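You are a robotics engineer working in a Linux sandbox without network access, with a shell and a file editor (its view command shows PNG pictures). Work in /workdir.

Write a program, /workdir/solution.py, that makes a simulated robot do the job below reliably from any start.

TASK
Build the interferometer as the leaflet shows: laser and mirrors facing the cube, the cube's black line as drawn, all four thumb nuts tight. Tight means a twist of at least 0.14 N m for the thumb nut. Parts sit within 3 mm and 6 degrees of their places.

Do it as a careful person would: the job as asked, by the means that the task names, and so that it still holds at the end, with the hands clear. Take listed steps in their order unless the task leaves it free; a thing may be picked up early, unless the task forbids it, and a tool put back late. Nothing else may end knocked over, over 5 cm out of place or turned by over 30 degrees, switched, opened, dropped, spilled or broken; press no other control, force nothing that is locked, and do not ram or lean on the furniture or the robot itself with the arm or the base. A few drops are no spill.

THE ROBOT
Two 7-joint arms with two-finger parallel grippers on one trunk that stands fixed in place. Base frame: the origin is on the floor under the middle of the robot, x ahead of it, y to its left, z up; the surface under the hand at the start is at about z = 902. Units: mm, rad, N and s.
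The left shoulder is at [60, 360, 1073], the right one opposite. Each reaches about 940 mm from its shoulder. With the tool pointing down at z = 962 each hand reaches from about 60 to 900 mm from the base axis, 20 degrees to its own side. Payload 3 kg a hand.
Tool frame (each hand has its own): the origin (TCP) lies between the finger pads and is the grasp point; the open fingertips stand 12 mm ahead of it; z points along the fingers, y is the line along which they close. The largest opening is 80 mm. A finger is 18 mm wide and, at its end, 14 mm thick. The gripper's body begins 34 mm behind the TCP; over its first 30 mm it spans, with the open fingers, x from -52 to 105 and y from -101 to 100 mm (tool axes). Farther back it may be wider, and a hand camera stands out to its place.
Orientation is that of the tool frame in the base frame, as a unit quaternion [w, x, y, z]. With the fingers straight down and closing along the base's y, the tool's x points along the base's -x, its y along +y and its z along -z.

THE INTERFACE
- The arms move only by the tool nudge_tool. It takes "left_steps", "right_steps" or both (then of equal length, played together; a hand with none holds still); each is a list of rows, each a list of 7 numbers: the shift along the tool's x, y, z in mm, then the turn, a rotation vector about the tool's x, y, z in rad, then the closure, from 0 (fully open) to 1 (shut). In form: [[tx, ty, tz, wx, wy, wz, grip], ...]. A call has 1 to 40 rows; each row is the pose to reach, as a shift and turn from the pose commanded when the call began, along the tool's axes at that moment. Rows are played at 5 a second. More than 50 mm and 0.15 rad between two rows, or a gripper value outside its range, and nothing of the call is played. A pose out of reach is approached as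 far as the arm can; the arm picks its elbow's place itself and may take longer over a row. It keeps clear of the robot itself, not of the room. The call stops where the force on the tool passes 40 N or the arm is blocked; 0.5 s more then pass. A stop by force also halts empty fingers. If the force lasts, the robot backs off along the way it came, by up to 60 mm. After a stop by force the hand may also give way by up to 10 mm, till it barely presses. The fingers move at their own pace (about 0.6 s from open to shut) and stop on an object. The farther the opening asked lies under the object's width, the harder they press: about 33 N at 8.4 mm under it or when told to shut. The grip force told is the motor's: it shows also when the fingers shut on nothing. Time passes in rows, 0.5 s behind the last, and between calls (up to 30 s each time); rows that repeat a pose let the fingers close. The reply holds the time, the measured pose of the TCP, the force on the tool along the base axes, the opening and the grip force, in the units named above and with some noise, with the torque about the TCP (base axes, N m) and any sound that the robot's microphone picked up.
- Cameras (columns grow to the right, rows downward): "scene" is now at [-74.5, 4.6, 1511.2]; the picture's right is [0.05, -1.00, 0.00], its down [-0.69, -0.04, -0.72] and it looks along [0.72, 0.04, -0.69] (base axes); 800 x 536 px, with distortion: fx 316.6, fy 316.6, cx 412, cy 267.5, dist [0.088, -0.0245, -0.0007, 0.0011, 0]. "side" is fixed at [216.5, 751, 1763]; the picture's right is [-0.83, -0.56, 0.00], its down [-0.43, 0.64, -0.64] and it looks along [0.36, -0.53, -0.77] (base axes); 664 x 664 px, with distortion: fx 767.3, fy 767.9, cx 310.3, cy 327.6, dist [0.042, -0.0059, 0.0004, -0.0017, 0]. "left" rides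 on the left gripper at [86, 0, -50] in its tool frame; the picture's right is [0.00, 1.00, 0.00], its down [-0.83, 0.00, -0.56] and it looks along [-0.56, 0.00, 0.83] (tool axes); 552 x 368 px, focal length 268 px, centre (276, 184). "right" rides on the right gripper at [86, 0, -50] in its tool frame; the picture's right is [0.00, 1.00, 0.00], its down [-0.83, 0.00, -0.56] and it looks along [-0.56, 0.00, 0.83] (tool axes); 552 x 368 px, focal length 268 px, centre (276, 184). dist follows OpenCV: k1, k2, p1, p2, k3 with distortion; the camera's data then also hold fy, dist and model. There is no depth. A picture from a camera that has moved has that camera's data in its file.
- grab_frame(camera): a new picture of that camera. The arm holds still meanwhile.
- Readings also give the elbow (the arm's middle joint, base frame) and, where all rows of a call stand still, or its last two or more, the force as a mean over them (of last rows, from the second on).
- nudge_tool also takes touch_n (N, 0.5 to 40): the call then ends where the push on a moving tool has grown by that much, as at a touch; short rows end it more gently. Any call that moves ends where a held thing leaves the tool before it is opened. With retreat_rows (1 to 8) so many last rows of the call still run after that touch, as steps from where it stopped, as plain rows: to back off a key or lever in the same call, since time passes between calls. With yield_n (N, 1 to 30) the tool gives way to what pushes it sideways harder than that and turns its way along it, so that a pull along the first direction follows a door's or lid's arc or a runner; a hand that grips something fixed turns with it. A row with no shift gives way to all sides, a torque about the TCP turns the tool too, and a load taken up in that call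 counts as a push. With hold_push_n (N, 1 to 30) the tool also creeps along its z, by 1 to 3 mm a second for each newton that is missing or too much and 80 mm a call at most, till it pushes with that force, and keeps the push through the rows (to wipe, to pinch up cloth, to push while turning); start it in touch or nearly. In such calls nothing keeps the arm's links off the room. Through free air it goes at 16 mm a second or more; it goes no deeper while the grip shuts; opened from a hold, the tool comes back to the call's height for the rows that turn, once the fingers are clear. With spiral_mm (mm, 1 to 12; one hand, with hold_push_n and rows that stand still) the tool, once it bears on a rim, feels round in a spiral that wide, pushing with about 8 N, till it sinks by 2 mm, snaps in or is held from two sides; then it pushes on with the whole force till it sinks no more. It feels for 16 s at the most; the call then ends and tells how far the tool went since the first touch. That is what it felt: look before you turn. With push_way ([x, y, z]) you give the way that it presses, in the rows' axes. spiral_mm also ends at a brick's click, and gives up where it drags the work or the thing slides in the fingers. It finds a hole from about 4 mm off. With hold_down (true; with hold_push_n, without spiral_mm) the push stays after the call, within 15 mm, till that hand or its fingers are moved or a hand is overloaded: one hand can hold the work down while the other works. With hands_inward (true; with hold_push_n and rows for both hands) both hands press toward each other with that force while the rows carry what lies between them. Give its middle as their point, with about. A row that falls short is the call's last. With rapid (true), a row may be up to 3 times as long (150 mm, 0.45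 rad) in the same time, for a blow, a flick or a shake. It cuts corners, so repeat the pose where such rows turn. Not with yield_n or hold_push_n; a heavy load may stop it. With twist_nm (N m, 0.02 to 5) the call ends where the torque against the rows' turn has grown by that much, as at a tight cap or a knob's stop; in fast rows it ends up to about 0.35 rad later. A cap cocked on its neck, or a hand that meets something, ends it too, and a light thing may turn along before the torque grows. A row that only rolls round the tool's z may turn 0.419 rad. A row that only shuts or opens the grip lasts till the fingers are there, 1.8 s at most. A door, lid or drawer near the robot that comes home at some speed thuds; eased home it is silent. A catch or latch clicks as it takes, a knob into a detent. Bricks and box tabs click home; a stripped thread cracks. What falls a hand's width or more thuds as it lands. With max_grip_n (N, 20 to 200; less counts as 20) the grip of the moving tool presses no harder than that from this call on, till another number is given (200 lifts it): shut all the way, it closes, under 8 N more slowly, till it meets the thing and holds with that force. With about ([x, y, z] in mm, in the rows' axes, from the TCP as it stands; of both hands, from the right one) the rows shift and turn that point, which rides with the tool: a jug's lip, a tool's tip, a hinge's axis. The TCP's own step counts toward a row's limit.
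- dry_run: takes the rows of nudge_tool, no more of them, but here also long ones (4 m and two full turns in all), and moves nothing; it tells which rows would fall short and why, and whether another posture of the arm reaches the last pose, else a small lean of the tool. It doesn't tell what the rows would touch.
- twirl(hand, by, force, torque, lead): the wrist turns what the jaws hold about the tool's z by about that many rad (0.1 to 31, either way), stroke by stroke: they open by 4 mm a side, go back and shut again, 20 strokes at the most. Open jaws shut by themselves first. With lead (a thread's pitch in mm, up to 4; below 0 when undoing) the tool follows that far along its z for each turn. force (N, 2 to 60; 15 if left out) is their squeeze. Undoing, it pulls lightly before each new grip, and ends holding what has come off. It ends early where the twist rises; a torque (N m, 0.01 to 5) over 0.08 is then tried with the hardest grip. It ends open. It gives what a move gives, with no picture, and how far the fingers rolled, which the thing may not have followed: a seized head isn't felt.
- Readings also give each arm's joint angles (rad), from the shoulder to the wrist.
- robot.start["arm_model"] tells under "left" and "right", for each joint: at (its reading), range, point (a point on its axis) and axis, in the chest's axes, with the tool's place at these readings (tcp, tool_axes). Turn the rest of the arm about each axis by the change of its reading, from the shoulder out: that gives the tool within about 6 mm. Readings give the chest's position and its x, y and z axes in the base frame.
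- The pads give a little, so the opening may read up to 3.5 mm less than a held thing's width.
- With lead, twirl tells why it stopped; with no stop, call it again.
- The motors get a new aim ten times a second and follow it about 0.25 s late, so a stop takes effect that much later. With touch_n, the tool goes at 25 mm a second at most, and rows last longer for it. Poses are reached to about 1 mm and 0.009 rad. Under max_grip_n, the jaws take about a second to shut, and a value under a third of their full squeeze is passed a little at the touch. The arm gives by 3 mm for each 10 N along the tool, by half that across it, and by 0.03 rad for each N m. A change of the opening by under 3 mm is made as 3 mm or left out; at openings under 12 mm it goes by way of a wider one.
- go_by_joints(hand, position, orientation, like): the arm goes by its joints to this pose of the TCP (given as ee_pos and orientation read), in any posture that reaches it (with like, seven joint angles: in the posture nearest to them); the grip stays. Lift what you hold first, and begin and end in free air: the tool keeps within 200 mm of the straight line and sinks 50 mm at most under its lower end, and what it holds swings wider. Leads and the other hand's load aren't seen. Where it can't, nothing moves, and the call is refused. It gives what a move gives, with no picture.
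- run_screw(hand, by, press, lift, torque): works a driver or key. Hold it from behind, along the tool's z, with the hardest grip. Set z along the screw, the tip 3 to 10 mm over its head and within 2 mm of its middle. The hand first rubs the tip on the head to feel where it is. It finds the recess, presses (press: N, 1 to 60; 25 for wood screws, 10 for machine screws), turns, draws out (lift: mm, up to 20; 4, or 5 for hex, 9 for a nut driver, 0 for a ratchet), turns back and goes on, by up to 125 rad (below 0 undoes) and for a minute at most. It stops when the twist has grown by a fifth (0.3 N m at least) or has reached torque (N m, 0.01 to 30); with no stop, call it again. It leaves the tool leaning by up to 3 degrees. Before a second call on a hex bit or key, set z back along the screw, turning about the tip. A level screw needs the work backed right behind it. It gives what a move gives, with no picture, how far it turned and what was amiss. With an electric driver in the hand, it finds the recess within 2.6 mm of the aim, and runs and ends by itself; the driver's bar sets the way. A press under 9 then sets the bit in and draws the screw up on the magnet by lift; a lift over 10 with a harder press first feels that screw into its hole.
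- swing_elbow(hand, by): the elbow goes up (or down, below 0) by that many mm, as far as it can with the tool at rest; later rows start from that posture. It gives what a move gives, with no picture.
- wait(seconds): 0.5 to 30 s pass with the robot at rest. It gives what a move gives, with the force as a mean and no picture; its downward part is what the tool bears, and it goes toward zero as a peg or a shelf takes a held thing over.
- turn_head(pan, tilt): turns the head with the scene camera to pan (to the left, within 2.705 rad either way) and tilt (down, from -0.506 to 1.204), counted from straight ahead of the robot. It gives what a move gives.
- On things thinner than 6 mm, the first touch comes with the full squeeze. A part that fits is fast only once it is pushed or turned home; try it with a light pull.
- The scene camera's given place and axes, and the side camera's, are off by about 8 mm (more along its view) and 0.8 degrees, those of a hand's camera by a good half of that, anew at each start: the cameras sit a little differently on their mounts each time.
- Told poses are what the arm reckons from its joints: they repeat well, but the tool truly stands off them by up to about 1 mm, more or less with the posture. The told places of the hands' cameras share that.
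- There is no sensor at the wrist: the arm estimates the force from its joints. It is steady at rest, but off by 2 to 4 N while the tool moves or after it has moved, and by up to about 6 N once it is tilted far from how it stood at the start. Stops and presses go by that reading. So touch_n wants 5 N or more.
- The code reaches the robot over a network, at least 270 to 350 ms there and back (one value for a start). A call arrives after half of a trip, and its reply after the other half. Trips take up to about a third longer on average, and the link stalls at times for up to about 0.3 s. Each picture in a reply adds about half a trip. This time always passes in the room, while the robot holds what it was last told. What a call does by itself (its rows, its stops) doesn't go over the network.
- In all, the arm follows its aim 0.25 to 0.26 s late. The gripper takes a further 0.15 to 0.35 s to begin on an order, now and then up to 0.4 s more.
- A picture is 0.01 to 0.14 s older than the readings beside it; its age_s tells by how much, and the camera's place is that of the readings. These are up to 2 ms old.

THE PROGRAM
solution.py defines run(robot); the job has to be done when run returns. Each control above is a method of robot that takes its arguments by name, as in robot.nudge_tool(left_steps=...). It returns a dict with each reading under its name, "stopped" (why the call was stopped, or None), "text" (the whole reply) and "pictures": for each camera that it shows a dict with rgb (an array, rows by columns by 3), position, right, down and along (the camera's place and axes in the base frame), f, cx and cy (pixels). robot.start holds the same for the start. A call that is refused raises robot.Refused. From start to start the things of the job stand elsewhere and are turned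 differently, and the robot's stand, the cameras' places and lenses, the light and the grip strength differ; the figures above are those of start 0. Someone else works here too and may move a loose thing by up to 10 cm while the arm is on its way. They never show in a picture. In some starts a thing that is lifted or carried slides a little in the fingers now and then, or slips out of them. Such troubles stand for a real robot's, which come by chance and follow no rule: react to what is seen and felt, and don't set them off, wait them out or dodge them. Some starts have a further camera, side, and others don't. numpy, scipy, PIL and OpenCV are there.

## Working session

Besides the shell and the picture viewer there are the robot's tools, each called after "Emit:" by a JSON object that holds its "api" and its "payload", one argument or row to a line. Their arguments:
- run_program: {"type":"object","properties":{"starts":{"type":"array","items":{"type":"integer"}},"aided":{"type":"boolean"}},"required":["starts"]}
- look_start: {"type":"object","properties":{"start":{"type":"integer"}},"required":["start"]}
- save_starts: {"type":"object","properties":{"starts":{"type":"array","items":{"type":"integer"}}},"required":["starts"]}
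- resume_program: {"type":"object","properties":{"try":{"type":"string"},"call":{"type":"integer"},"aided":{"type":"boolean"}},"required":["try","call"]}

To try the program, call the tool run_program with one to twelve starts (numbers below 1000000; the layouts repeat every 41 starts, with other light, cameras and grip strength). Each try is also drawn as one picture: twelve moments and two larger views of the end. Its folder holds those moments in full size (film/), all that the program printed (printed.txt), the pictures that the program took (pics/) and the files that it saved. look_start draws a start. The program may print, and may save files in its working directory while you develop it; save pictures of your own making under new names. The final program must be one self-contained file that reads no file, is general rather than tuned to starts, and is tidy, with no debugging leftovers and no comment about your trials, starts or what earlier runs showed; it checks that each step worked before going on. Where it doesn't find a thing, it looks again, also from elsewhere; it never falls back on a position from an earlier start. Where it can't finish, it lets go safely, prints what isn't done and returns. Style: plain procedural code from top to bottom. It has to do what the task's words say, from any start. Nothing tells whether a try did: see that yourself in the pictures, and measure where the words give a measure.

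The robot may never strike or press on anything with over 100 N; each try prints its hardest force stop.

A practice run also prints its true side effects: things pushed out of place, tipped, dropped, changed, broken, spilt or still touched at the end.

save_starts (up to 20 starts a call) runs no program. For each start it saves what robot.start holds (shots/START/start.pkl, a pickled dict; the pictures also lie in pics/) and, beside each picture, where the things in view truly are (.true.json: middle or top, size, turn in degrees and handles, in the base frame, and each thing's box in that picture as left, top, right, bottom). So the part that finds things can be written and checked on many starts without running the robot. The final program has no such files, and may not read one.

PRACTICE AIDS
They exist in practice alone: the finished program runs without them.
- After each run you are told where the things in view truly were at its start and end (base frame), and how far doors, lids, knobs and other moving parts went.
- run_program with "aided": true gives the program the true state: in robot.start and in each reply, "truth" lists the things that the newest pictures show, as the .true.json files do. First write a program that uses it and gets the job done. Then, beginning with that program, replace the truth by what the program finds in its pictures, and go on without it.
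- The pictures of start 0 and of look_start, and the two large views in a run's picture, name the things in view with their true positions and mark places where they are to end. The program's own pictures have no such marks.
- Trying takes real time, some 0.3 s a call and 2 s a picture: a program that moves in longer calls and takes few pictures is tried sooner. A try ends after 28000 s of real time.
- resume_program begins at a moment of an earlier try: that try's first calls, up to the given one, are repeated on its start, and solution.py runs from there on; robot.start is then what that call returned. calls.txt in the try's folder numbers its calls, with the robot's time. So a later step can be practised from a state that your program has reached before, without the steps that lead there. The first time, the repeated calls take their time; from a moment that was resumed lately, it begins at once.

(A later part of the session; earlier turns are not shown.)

```bash
cd /workdir; cat src/p1.py src/p2.py
```

```text
"""Build a Michelson interferometer on its base plate with two arms and their hand cameras.

Every part has a small solid model. Fitting the models' edges to pictures calibrates the cameras, finds the parts,
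measures how a part sits in the fingers and checks each finished step. Units: mm, rad, N.
"""
import itertools

import cv2
import numpy as np
from scipy.spatial import ConvexHull
from scipy.spatial.transform import Rotation

inv = np.linalg.inv
norm = np.linalg.norm
EYE = np.eye(3)
UP = EYE[2]
HANDS = ('left', 'right')
world = {}


# Frames

def frame(rotation=EYE, origin=(0, 0, 0)):
    """A pose as a 4 x 4 matrix."""
    out = np.eye(4)
    out[:3, :3] = rotation
    out[:3, 3] = origin
    return out


def turn(vector):
    return cv2.Rodrigues(np.array(vector, float))[0]


def upright(x, y, z, yaw=0.):
    return frame(turn([0, 0, yaw]), (x, y, z))


def raised(pose, height):
    return upright(0, 0, height) @ pose


def about(place, angle):
    """The turn about the vertical line through a place."""
    return upright(*place, angle) @ upright(*-place)


def twist_to_frame(twist):
    return frame(turn(twist[3:]), twist[:3])


def frame_to_twist(pose):
    return np.r_[pose[:3, 3], Rotation.from_matrix(pose[:3, :3]).as_rotvec()]


def carry(pose, points):
    """Points given in a pose's frame, expressed in the frame that the pose is given in."""
    return np.asarray(points, float) @ pose[:3, :3].T + pose[:3, 3]


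def yaw_of(pose):
    return np.arctan2(pose[1, 0] - pose[0, 1], pose[0, 0] + pose[1, 1])


def wrap(angle, period=2 * np.pi):
    return (angle + period / 2) % period - period / 2


def unit(vectors):
    return vectors / np.maximum(norm(vectors, axis=-1, keepdims=True), 1e-9)


def dot(a, b):
    return (a * b).sum(-1, keepdims=True)


def swing(start, end):
    """The smallest rotation vector that takes one direction into another."""
    axis = np.cross(start, end)
    return (unit(axis) if norm(axis) > 1e-6 else EYE[0]) * np.arctan2(norm(axis), np.dot(start, end))


def grid(*axes):
    return np.stack(np.meshgrid(*axes, indexing='ij'), -1).astype(float)


# Solid models

def mirrored(box, axes):
    """A box (x0, x1, y0, y1, z0, z1) together with its mirror images along the given axes."""
    boxes = [list(box)]
    for axis in axes:
        boxes += [b[:2 * axis] + [-b[2 * axis + 1], -b[2 * axis]] + b[2 * axis + 2:] for b in boxes]
    return boxes


def inside(model, points, margin=0.):
    boxes = model['boxes']
    hit = ((points[:, None] > boxes[:, :, 0] - margin) & (points[:, None] < boxes[:, :, 1] + margin)).all(2).any(1)
    for axis, centre, radius, low, high in model['rods']:
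        across = norm(np.delete(points, axis, 1) - centre, axis=1)
        hit |= (across < radius + margin) & (points[:, axis] > low - margin) & (points[:, axis] < high + margin)
    return hit


def circle(axis, centre, radius, level, count):
    """Points, tangents and outward directions round a circle."""
    angles = (np.arange(count) + .5) * 2 * np.pi / count
    first, second = np.delete(EYE, axis, 0)
    radial = np.outer(np.cos(angles), first) + np.outer(np.sin(angles), second)
    middle = np.insert(np.array(centre, float), axis, level)
    return middle + radius * radial, np.cross(EYE[axis], radial), radial


CONVEX, CONCAVE, FLAT, OUTLINE, LINE = range(5)


def make_model(boxes=(), rods=(), holes=(), marks=(), spacing=2., fewest=1, **more):
    """A body made of boxes and rods, with samples of its edges, hole rims and printed marks.

    A rod is (axis, centre, radius, low, high), a hole (axis, centre, radius, level, side) and a mark
    (start, end, face normal, type). An edge sample holds place, direction, the normals of two faces and its type.
    """
    model = dict(boxes=np.array(boxes, float).reshape(-1, 3, 2), rods=list(rods), **more)
    rows = []
    for box, axis, i, j in itertools.product(model['boxes'], range(3), (0, 1), (0, 1)):
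        a, b = [k for k in range(3) if k != axis]
        count = max(fewest, round((box[axis, 1] - box[axis, 0]) / spacing))
        points = np.empty((count, 3))
        points[:, axis] = box[axis, 0] + (np.arange(count) + .5) / count * (box[axis, 1] - box[axis, 0])
        points[:, a], points[:, b] = box[a, i], box[b, j]
        n1, n2 = EYE[a] * (2 * i - 1), EYE[b] * (2 * j - 1)
        beside1, beside2, across = [inside(model, points + .2 * way) for way in (n1 - n2, n2 - n1, n1 + n2)]
        for keep, m1, m2, sort in ((~beside1 & ~beside2 & ~across, n1, n2, CONVEX),
                                   (beside1 & ~beside2 & across, -n1, n2, CONCAVE),
                                   (~beside1 & beside2 & across, n1, -n2, CONCAVE)):
            rows += [np.r_[point, EYE[axis], m1, m2, sort] for point in points[keep]]
    model['pieces'] = [grid(*box).reshape(-1, 3) for box in model['boxes']]
    for axis, centre, radius, low, high in model['rods']:
        model['pieces'].append(np.vstack([circle(axis, centre, radius, level, 24)[0] for level in (low, high)]))
        for level, side in ((low, -1), (high, 1)):
            for point, way, out in zip(*circle(axis, centre, radius, level, max(10, round(8 * radius / spacing)))):
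                if not inside(model, (point + .2 * (out + side * EYE[axis]))[None])[0]:
                    rows.append(np.r_[point, way, out, side * EYE[axis], CONVEX])
    for axis, centre, radius, level, side in holes:
        for point, way, _ in zip(*circle(axis, centre, radius, level, max(14, round(8 * radius / spacing)))):
            rows.append(np.r_[point, way, side * EYE[axis], side * EYE[axis], FLAT])
    for start, end, normal, sort in marks:
        along = np.subtract(end, start)
        count = max(1, round(norm(along) / spacing))
        rows += [np.r_[start + along * (k + .5) / count, unit(along), normal, normal, sort] for k in range(count)]
    model['edges'] = np.array(rows).reshape(-1, 13)
    model['corners'] = np.vstack(model['pieces'])
    model['middle'] = (model['corners'].min(0) + model['corners'].max(0)) / 2
    model['radius'] = norm(model['corners'] - model['middle'], axis=1).max()
    return model


def filling(model):
    """Points spread evenly through a model's body."""
    if 'filling' not in model:
        cells = grid(*np.linspace(model['corners'].min(0), model['corners'].max(0), 25).T).reshape(-1, 3)
        model['filling'] = cells[inside(model, cells)]
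    return model['filling']


def centre_of_mass(model):
    if 'centre of mass' not in model:
        model['centre of mass'] = filling(model).mean(0)
    return model['centre of mass']


def blocked(model, points, eye):
    """Which of the points the model hides from the eye (all in the model's frame)."""
    rays = eye - points
    rays = np.where(abs(rays) < 1e-9, 1e-9, rays)
    spans = (model['boxes'][None] - points[:, None, :, None]) / rays[:, None, :, None]
    enter, leave = spans.min(3).max(2), spans.max(3).min(2)
    hit = ((enter < leave) & (leave > 0) & (enter < 1)).any(1)
    for axis, centre, radius, low, high in model['rods']:
        offset, way = np.delete(points, axis, 1) - centre, np.delete(rays, axis, 1)
        a, b = (way ** 2).sum(1), (offset * way).sum(1)
        root = np.sqrt(np.maximum(b * b - a * ((offset ** 2).sum(1) - radius ** 2), 0))
        ends = (np.array([low, high]) - points[:, axis, None]) / rays[:, axis, None]
        enter, leave = np.maximum((-b - root) / a, ends.min(1)), np.minimum((-b + root) / a, ends.max(1))
        hit |= (enter < leave) & (leave > 0) & (enter < 1)
    return hit


# The kit. Each part's origin is the middle of its underside. 'turns' is its symmetry about z. A 'marked' part has
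# faces that differ only in their marks. 'meets' is where a part first meets its seat, and 'thread' how far a nut
# is screwed down. A grip is a closing axis and the box that can be pinched along it.

def through(places, top, radius=3.5):
    """Both rims of upright holes through a part."""
    return [(2, place, radius, level, side) for place in places for level, side in ((0, -1), (top, 1))]


def make_cell(colour, turns, optic_sides):
    body = (-4.5, 4.5, -20, 20, 0, 54)
    return make_model([body], holes=[(0, (0, 20), 13.5, 4.5 * side, side) for side in optic_sides],
                      fewest=18, colour=colour, turns=turns, marked=True,
                      grips=[(0, body[:4] + (38, 54)), (0, body[:4] + (0, 4)), (1, body)])


CUBE = (-12.7, 12.7, -12.7, 12.7, 0, 25.4)
TRIANGLE = [(14, -8.3, 28), (14, 8.3, 28), (28.4, 0, 28)]
MODELS = {
    'cell mount': make_model(
        [(-37.5, 37.4, -19.8, 19.8, 0, 10), (-37.5, -20, -23.8, 23.8, 10, 19.7), (-23.9, -20, -20.6, 20.6, 19.7, 45)]
        + mirrored((-37.5, -20, 20.6, 23.8, 19.7, 45), [1]) + mirrored((-37.5, -34, 15.4, 20.6, 19.7, 45), [1]),
        [(0, (-13.9, 37), 4.8, -20, -11), (0, (13.8, 25), 4.8, -20, -11)], through([(-4.4, 0), (23.6, 0)], 10),
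        colour='black', turns=1, meets=(23.6, 0, 0),
        grips=[(1, (-37.5, -20, -24, 24, 10, 45)), (1, (-5, 37, -20, 20, 0, 10)), (0, (-37.7, -19.7, -24, 24, 10, 45)),
               (2, (-5, 37, -20, 20, 0, 10))]),
    'lens holder': make_model(
        [(-11.8, 11.8, -23.85, 23.85, 0, 20)] + mirrored((-8.85, 8.85, 20.6, 23.85, 20, 45), [1])
        + mirrored((5.1, 8.85, 15.3, 20.6, 20, 45), [0, 1]), holes=through([(0, -14), (0, 14)], 20),
        colour='black', turns=2,
        grips=[(1, (-9, 9, -24, 24, 0, 45)), (0, (-12, 12, -24, 24, 0, 20)), (0, (-9, 9, -24, 24, 30, 45))]),
    'prism table': make_model(
        [(-16.4, 16.4, -27, 27, 0, 27.3)] + mirrored((13.5, 16.3, -16.3, 16.3, 27.3, 32), [0])
        + mirrored((-13.5, 13.5, 13.5, 16.3, 27.3, 32), [1]), holes=through([(0, -21), (0, 21)], 27.3),
        colour='brass', turns=2, grips=[(0, (-16.5, 16.5, -27, 27, 0, 32)), (1, (-16.5, 16.5, -27, 27, 0, 27))]),
    'splitter cube': make_model(
        [CUBE],
        marks=[((-11 + side, -11 - side, 25.4), (11 + side, 11 - side, 25.4), UP, FLAT) for side in (-1.05, 1.05)],
        colour='white', turns=2, marked=True, grips=[(axis, CUBE) for axis in range(3)]),
    'viewing screen': make_model(
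        [(-40, 40, -12, 12, 0, 11.5), (-26, 26, -2, 2, 11.5, 68)], holes=through([(-32.5, 0), (32.5, 0)], 11.5),
        colour='white', coloured_above=12, turns=2,
        grips=[(1, (-26, 26, -2, 2, 25, 68)), (0, (-26, 26, -2, 2, 20, 68)), (1, (-40, 40, -12, 12, 0, 11.5))]),
    'laser riser': make_model(
        [(-35.9, 35.9, -29.5, 29.5, 0, 26.1)] + mirrored((33, 35.9, -17.5, 17.5, 26.1, 31), [0])
        + mirrored((14.3, 33, 14.75, 17.5, 26.1, 31), [0, 1]), holes=through([(0, -23.5), (0, 23.5)], 26.1),
        colour='slate', turns=2, grips=[(1, (-36, 36, -29.5, 29.5, 0, 26)), (0, (-36, 36, -29.5, 29.5, 0, 26))]),
    'laser head': make_model(
        [(-31.8, 31.8, -13.7, 13.7, 0, 28)], [(0, (0, 14), 6.8, 31.8, 39.5)],
        marks=[(TRIANGLE[k - 1], TRIANGLE[k], UP, FLAT) for k in range(3)], colour='green', turns=1, marked=True,
        grips=[(1, (-32, 32, -14, 14, 0, 28)), (2, (-32, 32, -14, 14, 0, 28)), (0, (-31.8, 39.5, -6, 6, 8, 20))]),
    'clamp bridge': make_model(
        [(-8.8, 8.8, -30.9, 30.9, 28.5, 36)] + mirrored((-8.8, 8.8, 15.8, 30.9, 0, 28.5), [1]),
        holes=through([(0, -23.5), (0, 23.5)], 36), colour='orange', turns=2,
        grips=[(1, (-9, 9, -31, 31, 0, 36)), (0, (-9, 9, -31, 31, 0, 36))]),
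    'thumb nut': make_model(
        rods=[(2, (0, 0), 6.5, 0, 9), (2, (0, 0), 10.6, 9, 21)], holes=through([(0, 0)], 21, 3), spacing=1.5,
        colour='brass', turns=24, thread=6, grips=[(1, (-5, 5, -11, 11, 9, 21))]),
    'mirror cell': make_cell('red', 1, [-1]),
    'lens cell': make_cell('blue', 2, [-1, 1]),
}
RACK_BOX, RACK_FLOOR = (-80, 80, -30, 30, 0, 20), 4
RACK_SLOTS = {'lens cell': [-55], 'mirror cell': [0, 55]}
RACK = make_model([RACK_BOX], spacing=4.)

# Colours as ranges of log(brightness / table's brightness), log(red / green) and log(green / blue).
COLOURS = {
    'red': [(-9, 9), (.62, 9), (-.2, .42)],
    'orange': [(-9, 9), (.42, .85), (.45, 9)],
    'brass': [(-9, 9), (.05, .4), (.4, 9)],
    'green': [(-9, 9), (-9, -.3), (.1, 9)],
    'blue': [(-9, 9), (-9, -.15), (-9, -.22)],
    'black': [(-9, 0), (-.25, .3), (-.25, .35)],
    'slate': [(.2, 1.6), (-.2, -.01), (-.15, .08)],
    'white': [(.4, 9), (-.3, .15), (-.1, .28)],
}

# The bench in the plate's frame, whose origin is the red cross on its top face.
PLATE_AREA = (-100, 150, -150, 200)
MAT_AREAS = [(-125, 175, 220, 475), (-125, 175, -425, -170)]
WORK_AREA = (-380, 425, -531, 582)
POSTS, POST_RADIUS = [(-378, 610), (-378, -560)], 17
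FURNITURE = [((-999, 999, 593, 999), 30), ((-999, 999, -999, -543), 30), ((440, 999, 360, 560), 200)] + [
    ((x - POST_RADIUS, x + POST_RADIUS, y - POST_RADIUS, y + POST_RADIUS), 999) for x, y in POSTS]
TABLE_LEVEL, MAT_LEVEL = -12., -10.
PINS = [(21, 0), (-21, 0), (14, 65), (-14, 65), (-73, 32.5), (-73, -32.5), (99.4, 0), (0, -99.4)]
STUDS = [((127.4, 0), 25), ((0, -127.4), 25), ((23.5, 147), 78), ((-23.5, 147), 78)]
PLATE_CORNERS = [(-99.5, -149.5, 0), (149.7, -149.5, 0), (149.7, 199.7, 0), (-99.5, 199.7, 0)]
PLATE = make_model(
    rods=[(2, pin, 3, 0, 8) for pin in PINS] + [(2, stud, 2.8, 0, top) for stud, top in STUDS], spacing=4.,
    marks=[(PLATE_CORNERS[k - 1], PLATE_CORNERS[k], turn([0, 0, k * np.pi / 2]) @ [1, 0, .2], FLAT) for k in range(4)]
    + [((-70, 0, 0), (73, 0, 0), UP, LINE), ((0, -73, 0), (0, 105, 0), UP, LINE)])
PLATE['edges'] = PLATE['edges'][PLATE['edges'][:, 12] != CONVEX]
PLATE['pieces'] = [piece + 2 * UP for piece in PLATE['pieces']]  # pins and studs end in tapered tips
PLATE_BODY = make_model([PLATE_AREA + (TABLE_LEVEL, -.5)], spacing=100.)

# The leaflet leans back from its lower edge and stands on a sheet. It is looked for behind the plate.
LEAFLET_AREA = (-1, 205, -213, 213)
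LEAFLET_LEAN = frame(turn([0, .525, 0]))
LEAFLET = make_model([(.5, 3, -210, 210, 0, 300)], spacing=6.)
LEAFLET['edges'] = LEAFLET['edges'][LEAFLET['edges'][:, 0] == .5]
BEHIND_PLATE = upright(184, 25, TABLE_LEVEL)

# The leaflet's steps: the part, its place, how far it is lowered from its first touch, and the step that it sits in.
QUARTER = np.pi / 2
STEPS = [
    ('cell mount', upright(103.8, 0, 0), 27, None),
    ('cell mount', upright(0, -103.8, 0, -QUARTER), 27, None),
    ('thumb nut', upright(127.4, 0, 10), 17, None),
    ('thumb nut', upright(0, -127.4, 10), 17, None),
    ('mirror cell', upright(74.9, 0, 20), 25, 0),
    ('mirror cell', upright(0, -74.9, 20, -QUARTER), 25, 1),
    ('prism table', upright(0, 0, 0, QUARTER), 10, None),
    ('splitter cube', upright(0, 0, 27.3, QUARTER), 5, 6),
    ('laser riser', upright(0, 147, 0, QUARTER), 80, None),
    ('laser head', upright(0, 147, 26.1, -QUARTER), 5, 8),
    ('clamp bridge', upright(0, 147, 26.1, QUARTER), 54, None),
    ('thumb nut', upright(23.5, 147, 62.1), 18, None),
    ('thumb nut', upright(-23.5, 147, 62.1), 18, None),
    ('lens holder', upright(0, 65, 0, QUARTER), 10, None),
    ('lens cell', upright(0, 65, 20, QUARTER), 25, 13),
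    ('viewing screen', upright(-73, 0, 0, QUARTER), 10, None),
]
```

```bash
cd /workdir; cat src/p3.py src/p4.py
```

```text
# Pictures and edge fitting

def finger_model(width):
    half = width / 2
    return make_model(mirrored((-10, 10, half - .5, half + 15, -12, 13), [1])
                      + mirrored((-12, 12, half + 5, half + 30, -34, -8), [1]), spacing=100.)


def told_camera(picture):
    axes = np.array([picture['right'], picture['down'], picture['along']]).T
    return frame(Rotation.from_matrix(axes).as_matrix(), picture['position'])


def make_view(picture, camera, screens=(), **more):
    """A picture without distortion, prepared for edge search. Screens are (model, pose) pairs that hide things."""
    rgb = np.ascontiguousarray(picture['rgb'])
    f, centre = picture['f'], np.array([picture['cx'], picture['cy']]) - .5
    if np.any(picture.get('dist', 0)):
        lens = np.array([[f, 0, centre[0]], [0, picture.get('fy', f), centre[1]], [0, 0, 1]])
        plain = np.array([[f, 0, centre[0]], [0, f, centre[1]], [0, 0, 1]])
        rgb = cv2.undistort(rgb, lens, np.array(picture['dist'], float), None, plain)
    image = np.sqrt(rgb.astype(np.float32) + 8) * 9.24
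    grey = image.mean(2, keepdims=True)
    image = grey + .7 * (image - grey)
    return dict(rgb=rgb, image=image, camera=camera, f=f, centre=centre, screens=list(screens), **more)


def project(view, points):
    """Pixels of points given in the camera's frame."""
    return points[..., :2] / np.maximum(points[..., 2:], 1.) * view['f'] + view['centre']


def sample(image, pixel, method=cv2.INTER_LINEAR):
    pixel = pixel.astype(np.float32)
    return cv2.remap(image, pixel[..., 0], pixel[..., 1], method, borderMode=cv2.BORDER_REPLICATE)


def in_picture(view, points):
    place = carry(inv(view['camera']), points)
    pixel = project(view, place)
    return (place[..., 2] > 20) & (pixel > 4).all(-1) & (pixel < np.array(view['rgb'].shape[1::-1]) - 5).all(-1)


def unhidden(view, points, others=()):
    """Which points of the room the view shows past its screens and other (model, pose) pairs."""
    shown = in_picture(view, points)
    eye = view['camera'][:3, 3]
    for model, pose in list(others) + view['screens']:
        rays, middle = unit(points - eye), carry(pose, model['middle']) - eye
        near = shown & (norm(np.cross(rays, middle), axis=1) < model['radius'])
        if near.any():
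            shown[near] = ~blocked(model, carry(inv(pose), points[near]), carry(inv(pose), eye))
    return shown


def visible_edges(model, pose, view, others=()):
    """The model's edge samples that the view shows."""
    eye = carry(inv(pose), view['camera'][:3, 3])
    rows = [model['edges']]
    for axis, centre, radius, low, high in model['rods']:
        offset = np.delete(eye, axis) - centre
        half_arc = np.arccos(min(radius / max(norm(offset), 1e-6), 1.))
        levels = np.arange(low + 1, high - .5, 2.)
        for angle in np.arctan2(offset[1], offset[0]) + np.array([-half_arc, half_arc]):
            radial = np.insert([np.cos(angle), np.sin(angle)], axis, 0)
            points = np.insert(np.array(centre, float), axis, 0) + radius * radial + np.outer(levels, EYE[axis])
            rows.append(np.c_[points, np.tile(np.r_[EYE[axis], radial, radial, OUTLINE], (len(levels), 1))])
    rows = np.vstack(rows)
    sight = unit(eye - rows[:, :3])
    face1, face2, sort = (sight * rows[:, 6:9]).sum(1), (sight * rows[:, 9:12]).sum(1), rows[:, 12]
    facing = np.where(sort == CONVEX, np.maximum(face1, face2) > .05, np.minimum(face1, face2) > .15)
    rows = rows[(facing | (sort == OUTLINE)) & (abs((sight * rows[:, 3:6]).sum(1)) < .96)]
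    lifted = carry(pose, rows[:, :3] + .3 * (rows[:, 6:9] + rows[:, 9:12]))
    return rows[unhidden(view, lifted, [(model, pose)] + list(others))]


def edge_pixels(rows, to_camera, view):
    """Pixels of edge samples and the edges' unit normals in the picture."""
    pixel = project(view, carry(to_camera, rows[:, :3]))
    along = unit(project(view, carry(to_camera, rows[:, :3] + .1 * rows[:, 3:6])) - pixel)
    return pixel, along[:, ::-1] * [-1, 1]


def match_edges(view, pixel, normal, is_line, reach):
    """The best step of brightness or colour (or thin dark line) across each edge sample: offset and strength."""
    steps = np.arange(-reach - 2, reach + 2.1, .5)
    across = pixel[:, None] + steps[:, None] * normal[:, None]
    along = normal[:, None, ::-1] * [-1, 1]
    profile = np.mean([sample(view['image'], across + k * along, cv2.INTER_CUBIC) for k in range(-2, 3)], 0)
    step = norm(profile[:, 5:-1] + profile[:, 4:-2] - profile[:, 2:-4] - profile[:, 1:-5], axis=2) / 2
    dip = (profile[:, 6:] + profile[:, :-6] - 2 * profile[:, 3:-3])[..., 1:].mean(2)
    response = np.where(is_line[:, None], dip, step)
    before, at, after = response[:, :-2], response[:, 1:-1], response[:, 2:]
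    strength = np.where((at >= before) & (at > after), np.maximum(at, 0), 0)
    offset = steps[4:-4] + np.clip(.25 * (before - after) / np.minimum(before - 2 * at + after, -1e-6), -.5, .5)
    best = (np.sqrt(strength) * np.exp(-1.4 * (offset / reach) ** 2)).argmax(1)[:, None]
    return np.take_along_axis(offset, best, 1)[:, 0], np.take_along_axis(strength, best, 1)[:, 0]


def spread(slide, rise, tilt, spin):
    """How far a fit may move a pose along and about each of its axes."""
    return np.array([slide, slide, rise, tilt, tilt, spin])


FIXED = spread(1e-3, 1e-3, 1e-5, 1e-5)
ARM_WOBBLE = spread(.4, .4, .0012, .0012)
STEADY = spread(.15, .15, .0007, .0007)
ON_MOUNT = spread(.8, .8, .002, .002)


def moved_by(state, bodies, views):
    """Poses of bodies and cameras after the twists in a fit's state: one a body, one a view and one for the mount."""
    moves = [twist_to_frame(twist) for twist in state]
    return ([pivot @ move @ inv(pivot) @ pose for (_, pose, pivot, _), move in zip(bodies, moves)],
            [view['camera'] @ moves[-1] @ move for view, move in zip(views, moves[len(bodies):])])


def fit(bodies, views, reaches, others=(), wobble=ARM_WOBBLE, mount=FIXED):
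    """Move bodies and cameras until the bodies' edges lie on the edges in the views.

    A body is (model, pose, pivot, spread): it may move about the pivot frame by about its spread. Each camera may
    move by the wobble, and all together on their mount. Reaches are the search widths in pixels, one a round.
    The result tells for each body how many edge samples were seen, and the share of them that match (its support).
    """
    count = len(bodies)
    stiffness = np.concatenate([body[3] for body in bodies] + [wobble] * len(views) + [mount]) ** -2.
    state = np.zeros((count + len(views) + 1, 6))
    poses, cameras = moved_by(state, bodies, views)
    for reach in reaches:
        matches = []
        for b, v in itertools.product(range(count), range(len(views))):
            rest = [(bodies[k][0], poses[k]) for k in range(count) if k != b] + list(others)
            rows = visible_edges(bodies[b][0], poses[b], dict(views[v], camera=cameras[v]), rest)
            if len(rows):
                pixel, normal = edge_pixels(rows, inv(cameras[v]) @ poses[b], views[v])
                offset, strength = match_edges(views[v], pixel, normal, rows[:, 12] == LINE, reach)
                matches.append((b, v, rows[:, :3], pixel + offset[:, None] * normal, normal, strength))
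        for tolerance in max(reach / 4, .4) * np.array([2, 1.4, 1, 1]):
            matrix, vector = np.diag(stiffness), -stiffness * state.ravel()
            seen, matched = np.zeros(count), np.zeros(count)
            for b, v, points, goal, normal, strength in matches:
                place = carry(inv(cameras[v]) @ poses[b], points)
                miss = ((goal - project(views[v], place)) * normal).sum(1)
                slope = np.c_[normal, -(normal * place[:, :2]).sum(1) / place[:, 2]] * views[v]['f'] / place[:, 2:]
                to_pivot = inv(bodies[b][2]) @ cameras[v]
                pull = slope @ to_pivot[:3, :3].T
                by_camera = -np.c_[slope, np.cross(place, slope)]
                jacobian = np.c_[pull, np.cross(carry(to_pivot, place) - state[b, :3], pull), by_camera, by_camera]
                clarity = strength ** 2 / (strength ** 2 + 36)
                weight = clarity / (1 + (miss / tolerance) ** 2) ** 1.5 / (2 * tolerance) ** 2
                index = (6 * np.array([b, count + v, len(state) - 1])[:, None] + np.arange(6)).ravel()
                matrix[np.ix_(index, index)] += jacobian.T @ (jacobian * weight[:, None])
                vector[index] += jacobian.T @ (miss * weight)
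                seen[b] += len(miss)
                matched[b] += (strength ** 2 / (strength ** 2 + 9) * (abs(miss) < .8)).sum()
            state += np.linalg.solve(matrix, vector).reshape(-1, 6)
            poses, cameras = moved_by(state, bodies, views)
    support = matched / np.maximum(seen, 20)
    return dict(poses=poses, cameras=cameras, mount=twist_to_frame(state[-1]), seen=seen, support=support)


def guess_plate(views, around, span):
    """Match the light plate, mats and leaflet against the dark table in a top view of the pictures."""
    step = 4.
    xs, ys = np.arange(-220 - span, 240 + span, step), np.arange(-500 - span, 550 + span, step)
    margin = int(span / step)
    local = grid(xs, ys, [0])[:, :, 0]
    pattern = np.zeros(local.shape[:2], np.float32)
    for x0, x1, y0, y1 in MAT_AREAS + [PLATE_AREA, (185, 300, -185, 235)]:
        pattern[(local[..., 0] > x0) & (local[..., 0] < x1) & (local[..., 1] > y0) & (local[..., 1] < y1)] = 1
    best = (0., around)
    for yaw in np.radians(np.arange(-9, 9.1, 1.5)):
        pose = around @ upright(0, 0, 0, yaw)
        points = carry(pose, local - 6 * UP)
        total, number = 0, 0
        for view in views:
            shown = in_picture(view, points)
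            grey = sample(view['rgb'], project(view, carry(inv(view['camera']), points))).mean(2)
            total, number = total + shown * (np.minimum(grey / np.percentile(grey[shown], 80), 1) - .6), number + shown
        top = (total / np.maximum(number, 1)).astype(np.float32)
        score = cv2.matchTemplate(top, pattern[margin:-margin, margin:-margin], cv2.TM_CCOEFF_NORMED)
        i, j = np.unravel_index(score.argmax(), score.shape)
        if score[i, j] > best[0]:
            best = (score[i, j], pose @ upright((i - margin) * step, (j - margin) * step, 0))
    return best


# Moving the arms

DOWN = np.diag([-1., 1., -1.])
EMPTY = 1.5


def command(name, **arguments):
    """Call one of the robot's controls, keep its readings, and notice if a carried thing is gone."""
    world['calls'] = world.get('calls', 0) + 1  # DEV
    reply = getattr(world['robot'], name)(**arguments)
    world['last'] = reply  # DEV
    world['reading'].update({key: value for key, value in reply.items() if key.startswith(HANDS)})
    plan = world['carrying']
    if plan and (opening(plan['hand']) < EMPTY or 'left the tool' in (reply.get('stopped') or '')):
        raise RuntimeError(f'the {plan["thing"]["kind"]} slipped out of the fingers')
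    return reply


def tool(hand):
    w, x, y, z = world['reading'][hand + '_orientation']
    return frame(Rotation.from_quat([x, y, z, w]).as_matrix(), world['reading'][hand + '_ee_pos'])


def opening(hand):
    return world['reading'][hand + '_width']


def joints(hand):
    return np.array(world['reading'][hand + '_joint angles'])


def posture(hand, poses):
    """For tool poses: the last joint's angle from the middle of its range, and the room left to the arm's limits."""
    shoulder, middle, half_range = world['arms'][hand]
    along = poses[..., :3, 2]
    flange = poses[..., :3, 3] - 207 * along - shoulder
    forearm = unit(flange)
    for _ in range(3):
        side = unit(forearm - along * dot(forearm, along))
        wrist = flange - 88 * side
        span = norm(wrist, axis=-1, keepdims=True)
        out = wrist / span
        dip = .21 + np.arccos(np.clip((393 ** 2 + span ** 2 - 327 ** 2) / (2 * 393 * span), -1, 1))
        forearm = out * np.cos(dip) - unit(UP - out * out[..., 2:]) * np.sin(dip)
    roll = wrap(np.arctan2(-dot(side, poses[..., :3, 1]), -dot(side, poses[..., :3, 0])) - middle)
    bend = np.arccos(np.clip(dot(forearm, along), -1, 1))
    room = np.min([712 - span, span - 240, 100 * (half_range - .2 - abs(roll)), 100 * (bend - .3)], 0)
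    return roll[..., 0], room[..., 0]


def tilt_and_yaw(pose):
    tilt = swing(-UP, pose[:3, 2])
    return tilt, yaw_of(turn(-tilt) @ pose[:3, :3] @ DOWN)


def tool_pose(place, yaw, tilt=(0, 0, 0)):
    return frame(turn(tilt) @ turn([0, 0, yaw]) @ DOWN, place)


def path(hand, start, goal, stride=35.):
    """Poses along the straight way to the goal, turning the way round that the wrist allows."""
    (tilt0, yaw0), (tilt1, yaw1) = tilt_and_yaw(start), tilt_and_yaw(goal)
    way = goal[:3, 3] - start[:3, 3]
    for spin in sorted(wrap(yaw1 - yaw0) + np.array([0, -2, 2]) * np.pi, key=abs):
        count = int(max(norm(way) / stride, (abs(spin) + norm(tilt1 - tilt0)) / .125)) + 1
        poses = np.array([tool_pose(start[:3, 3] + k * way, yaw0 + k * spin, tilt0 + k * (tilt1 - tilt0))
                          for k in np.linspace(0, 1, count + 1)])
        if abs(np.diff(posture(hand, poses)[0])).max() < 2:
            break
    return poses[1:]


def play(hand, poses, **options):
    """Send poses to the arm. Returns why it stopped early, or None."""
    for first in range(0, len(poses), 20):
        base = inv(tool(hand))
        rows = [frame_to_twist(base @ pose).tolist() + [world['closure'][hand]] for pose in poses[first:first + 20]]
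        rows = stress(hand, rows)  # DEV
        stopped = command('nudge_tool', **{hand + '_steps': rows}, **options)['stopped']
        if rows[-1][6] != world['closure'][hand]: set_jaws(hand, 0)  # DEV
        if stopped:
            return stopped
    return None


def shift(hand, steps, **options):
    """Shift the tool by steps along the base axes. Axes with no step stay where they are."""
    for first in range(0, len(steps), 40):
        rows = (np.array(steps[first:first + 40]) - (steps[first - 1] if first else 0)) @ tool(hand)[:3, :3]
        rows = [[*row, 0., 0., 0., world['closure'][hand]] for row in rows.tolist()]
        stopped = command('nudge_tool', **{hand + '_steps': rows}, **options)['stopped']
        if stopped:
            return stopped
    return None


def skeleton(hand, angles):
    """The places and axes of an arm's joints, and its tool's pose, at these joint angles."""
    arm = world['arm model'][hand]
    pose, places, axes = world['chest'], [], []
    for point, axis, change in zip(arm['point'], arm['axis'], angles - arm['at']):
        places.append(carry(pose, point))
        axes.append(pose[:3, :3] @ axis)
        rotation = turn(np.multiply(change, axis))
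        pose = pose @ frame(rotation, point - rotation @ point)
    return np.array(places), np.array(axes), pose @ frame(np.transpose(arm['tool_axes']), arm['tcp'])


def joints_for(hand, angles, goal):
    """Joint angles that reach a near goal with the least change, and the way they can change with the tool at rest."""
    for _ in range(3):
        places, axes, pose = skeleton(hand, angles)
        jacobian = np.c_[np.cross(axes, pose[:3, 3] - places) / 1000, axes].T
        miss = np.r_[(goal - pose)[:3, 3] / 1000, cv2.Rodrigues(goal[:3, :3] @ pose[:3, :3].T)[0].ravel()]
        angles = angles + jacobian.T @ np.linalg.solve(jacobian @ jacobian.T + 1e-5 * np.eye(6), miss)
    return angles, np.linalg.svd(jacobian)[2][-1]


def arm_room(hand, angles):
    """The room that an arm has to spare beyond its margins to its joints' limits and to the bench's corner posts."""
    low, high = np.transpose(world['arm model'][hand]['range'])
    places, axes, _ = skeleton(hand, angles)
    shoulder, elbow, wrist = places[0], places[3], places[5]
    spine = [(shoulder + places[2]) / 2, places[2], elbow + 55 * axes[3], elbow - 55 * axes[3]]
    spine += list(np.linspace(elbow, wrist, 7))
    gaps = np.maximum(abs(carry(inv(world['plate']), spine)[:, None, :2] - POSTS) - POST_RADIUS, 0)
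    return min(300 * (np.minimum(angles - low, high - angles).min() - .07), norm(gaps, axis=2).min() - 82)


def forecast(hand, angles, poses, least_room=0.):
    """How many of the poses the arm can follow from these joint angles, and how awkward it stands by then."""
    count = 0
    for pose in poses:
        following = joints_for(hand, angles, pose)[0]
        if arm_room(hand, following) < least_room:
            break
        angles, count = following, count + 1
    return count, abs(angles[2])


def arrange_elbow(hand, poses, tolerance=1.):
    """Swing the elbow, if need be, to where the arm can follow most of the poses. Returns how many that are."""
    angles = joints(hand)
    count, awkward = forecast(hand, angles, poses)
    if count == len(poses) and awkward < tolerance:
        return count
    here, modelled = tool(hand), skeleton(hand, angles)[2]
    best = (100 * count - awkward + .3 * tolerance, count, [])
    for side in (1, -1):
        chain, way = [angles], side * joints_for(hand, angles, modelled)[1]
        for _ in range(14):
            following, onward = joints_for(hand, chain[-1] + .3 * way, modelled)
            if arm_room(hand, following) < min(0, arm_room(hand, chain[-1]) - 3):
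                break
            chain, way = chain + [following], onward * np.sign(onward @ way)
            count, awkward = forecast(hand, following, poses)
            best = max(best, (100 * count - awkward - .02 * len(chain), count, chain[1:]), key=lambda option: option[0])
    x, y, z, w = Rotation.from_matrix(here[:3, :3]).as_quat()
    try:
        for following in best[2]:
            command('go_by_joints', hand=hand, position=here[:3, 3].tolist(), orientation=[w, x, y, z],
                    like=following.tolist())
    except world['robot'].Refused as refusal:
        print(f'The {hand} elbow stays short of its best place: {refusal}')
    return forecast(hand, joints(hand), poses)[0]


def follow(hand, poses):
    """Go through the poses in free air. Where the arm has no room to spare, it goes a short way on smaller margins."""
    while len(poses):
        count = arrange_elbow(hand, poses)
        if not count: note('  TIGHT SPOT', hand, arm_room(hand, joints(hand)), joints(hand))  # DEV
        count = count or forecast(hand, joints(hand), poses[:3], min(arm_room(hand, joints(hand)) - 1, -12))[0]
        stopped = play(hand, poses[:count]) if count else 'no room for the arm'
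        miss = frame_to_twist(inv(poses[count - 1]) @ tool(hand))
        if stopped or norm(miss[:3]) > 12 or norm(miss[3:]) > .08:
            raise RuntimeError(f'the {hand} hand did not arrive ({stopped})')
        poses = poses[count:]


def go_up(hand, height):
    follow(hand, path(hand, tool(hand), raised(tool(hand), height), 14.))


def set_jaws(hand, width):
    world['closure'][hand] = float(np.clip(1 - width / 80, 0, 1))
    command('nudge_tool', **{hand + '_steps': [[0., 0., 0., 0., 0., 0., world['closure'][hand]]]})


def snapshot(hand):
    picture = command('grab_frame', camera=hand)['pictures'][hand]
    pose = tool(hand)
    return make_view(picture, pose @ world['mount'][hand], [(finger_model(opening(hand)), pose)], hand=hand, tool=pose)


def azimuth(hand, point):
    """The direction from an arm's shoulder to a point."""
    way = point - world['arms'][hand][0]
    return np.arctan2(way[1], way[0])


def side_of(hand):
    return 1 if hand == 'left' else -1


def other_hand(hand):
    return HANDS[hand == 'left']


def nearest_hands(place):
    return sorted(HANDS, key=lambda hand: norm(place - world['arms'][hand][0]))


def parking(hand):
    """Where the idle hand waits: high up and as far out as the bench's corner post allows."""
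    shoulder, side = world['arms'][hand][0], side_of(hand)
    post = carry(world['plate'], [*POSTS[hand == 'right'], 0])
    way = side * min(.15, side * azimuth(hand, post) - np.arcsin(min(128 / norm((post - shoulder)[:2]), 1)))
    return tool_pose(shoulder + [450 * np.cos(way), 450 * np.sin(way), 160], way)
```

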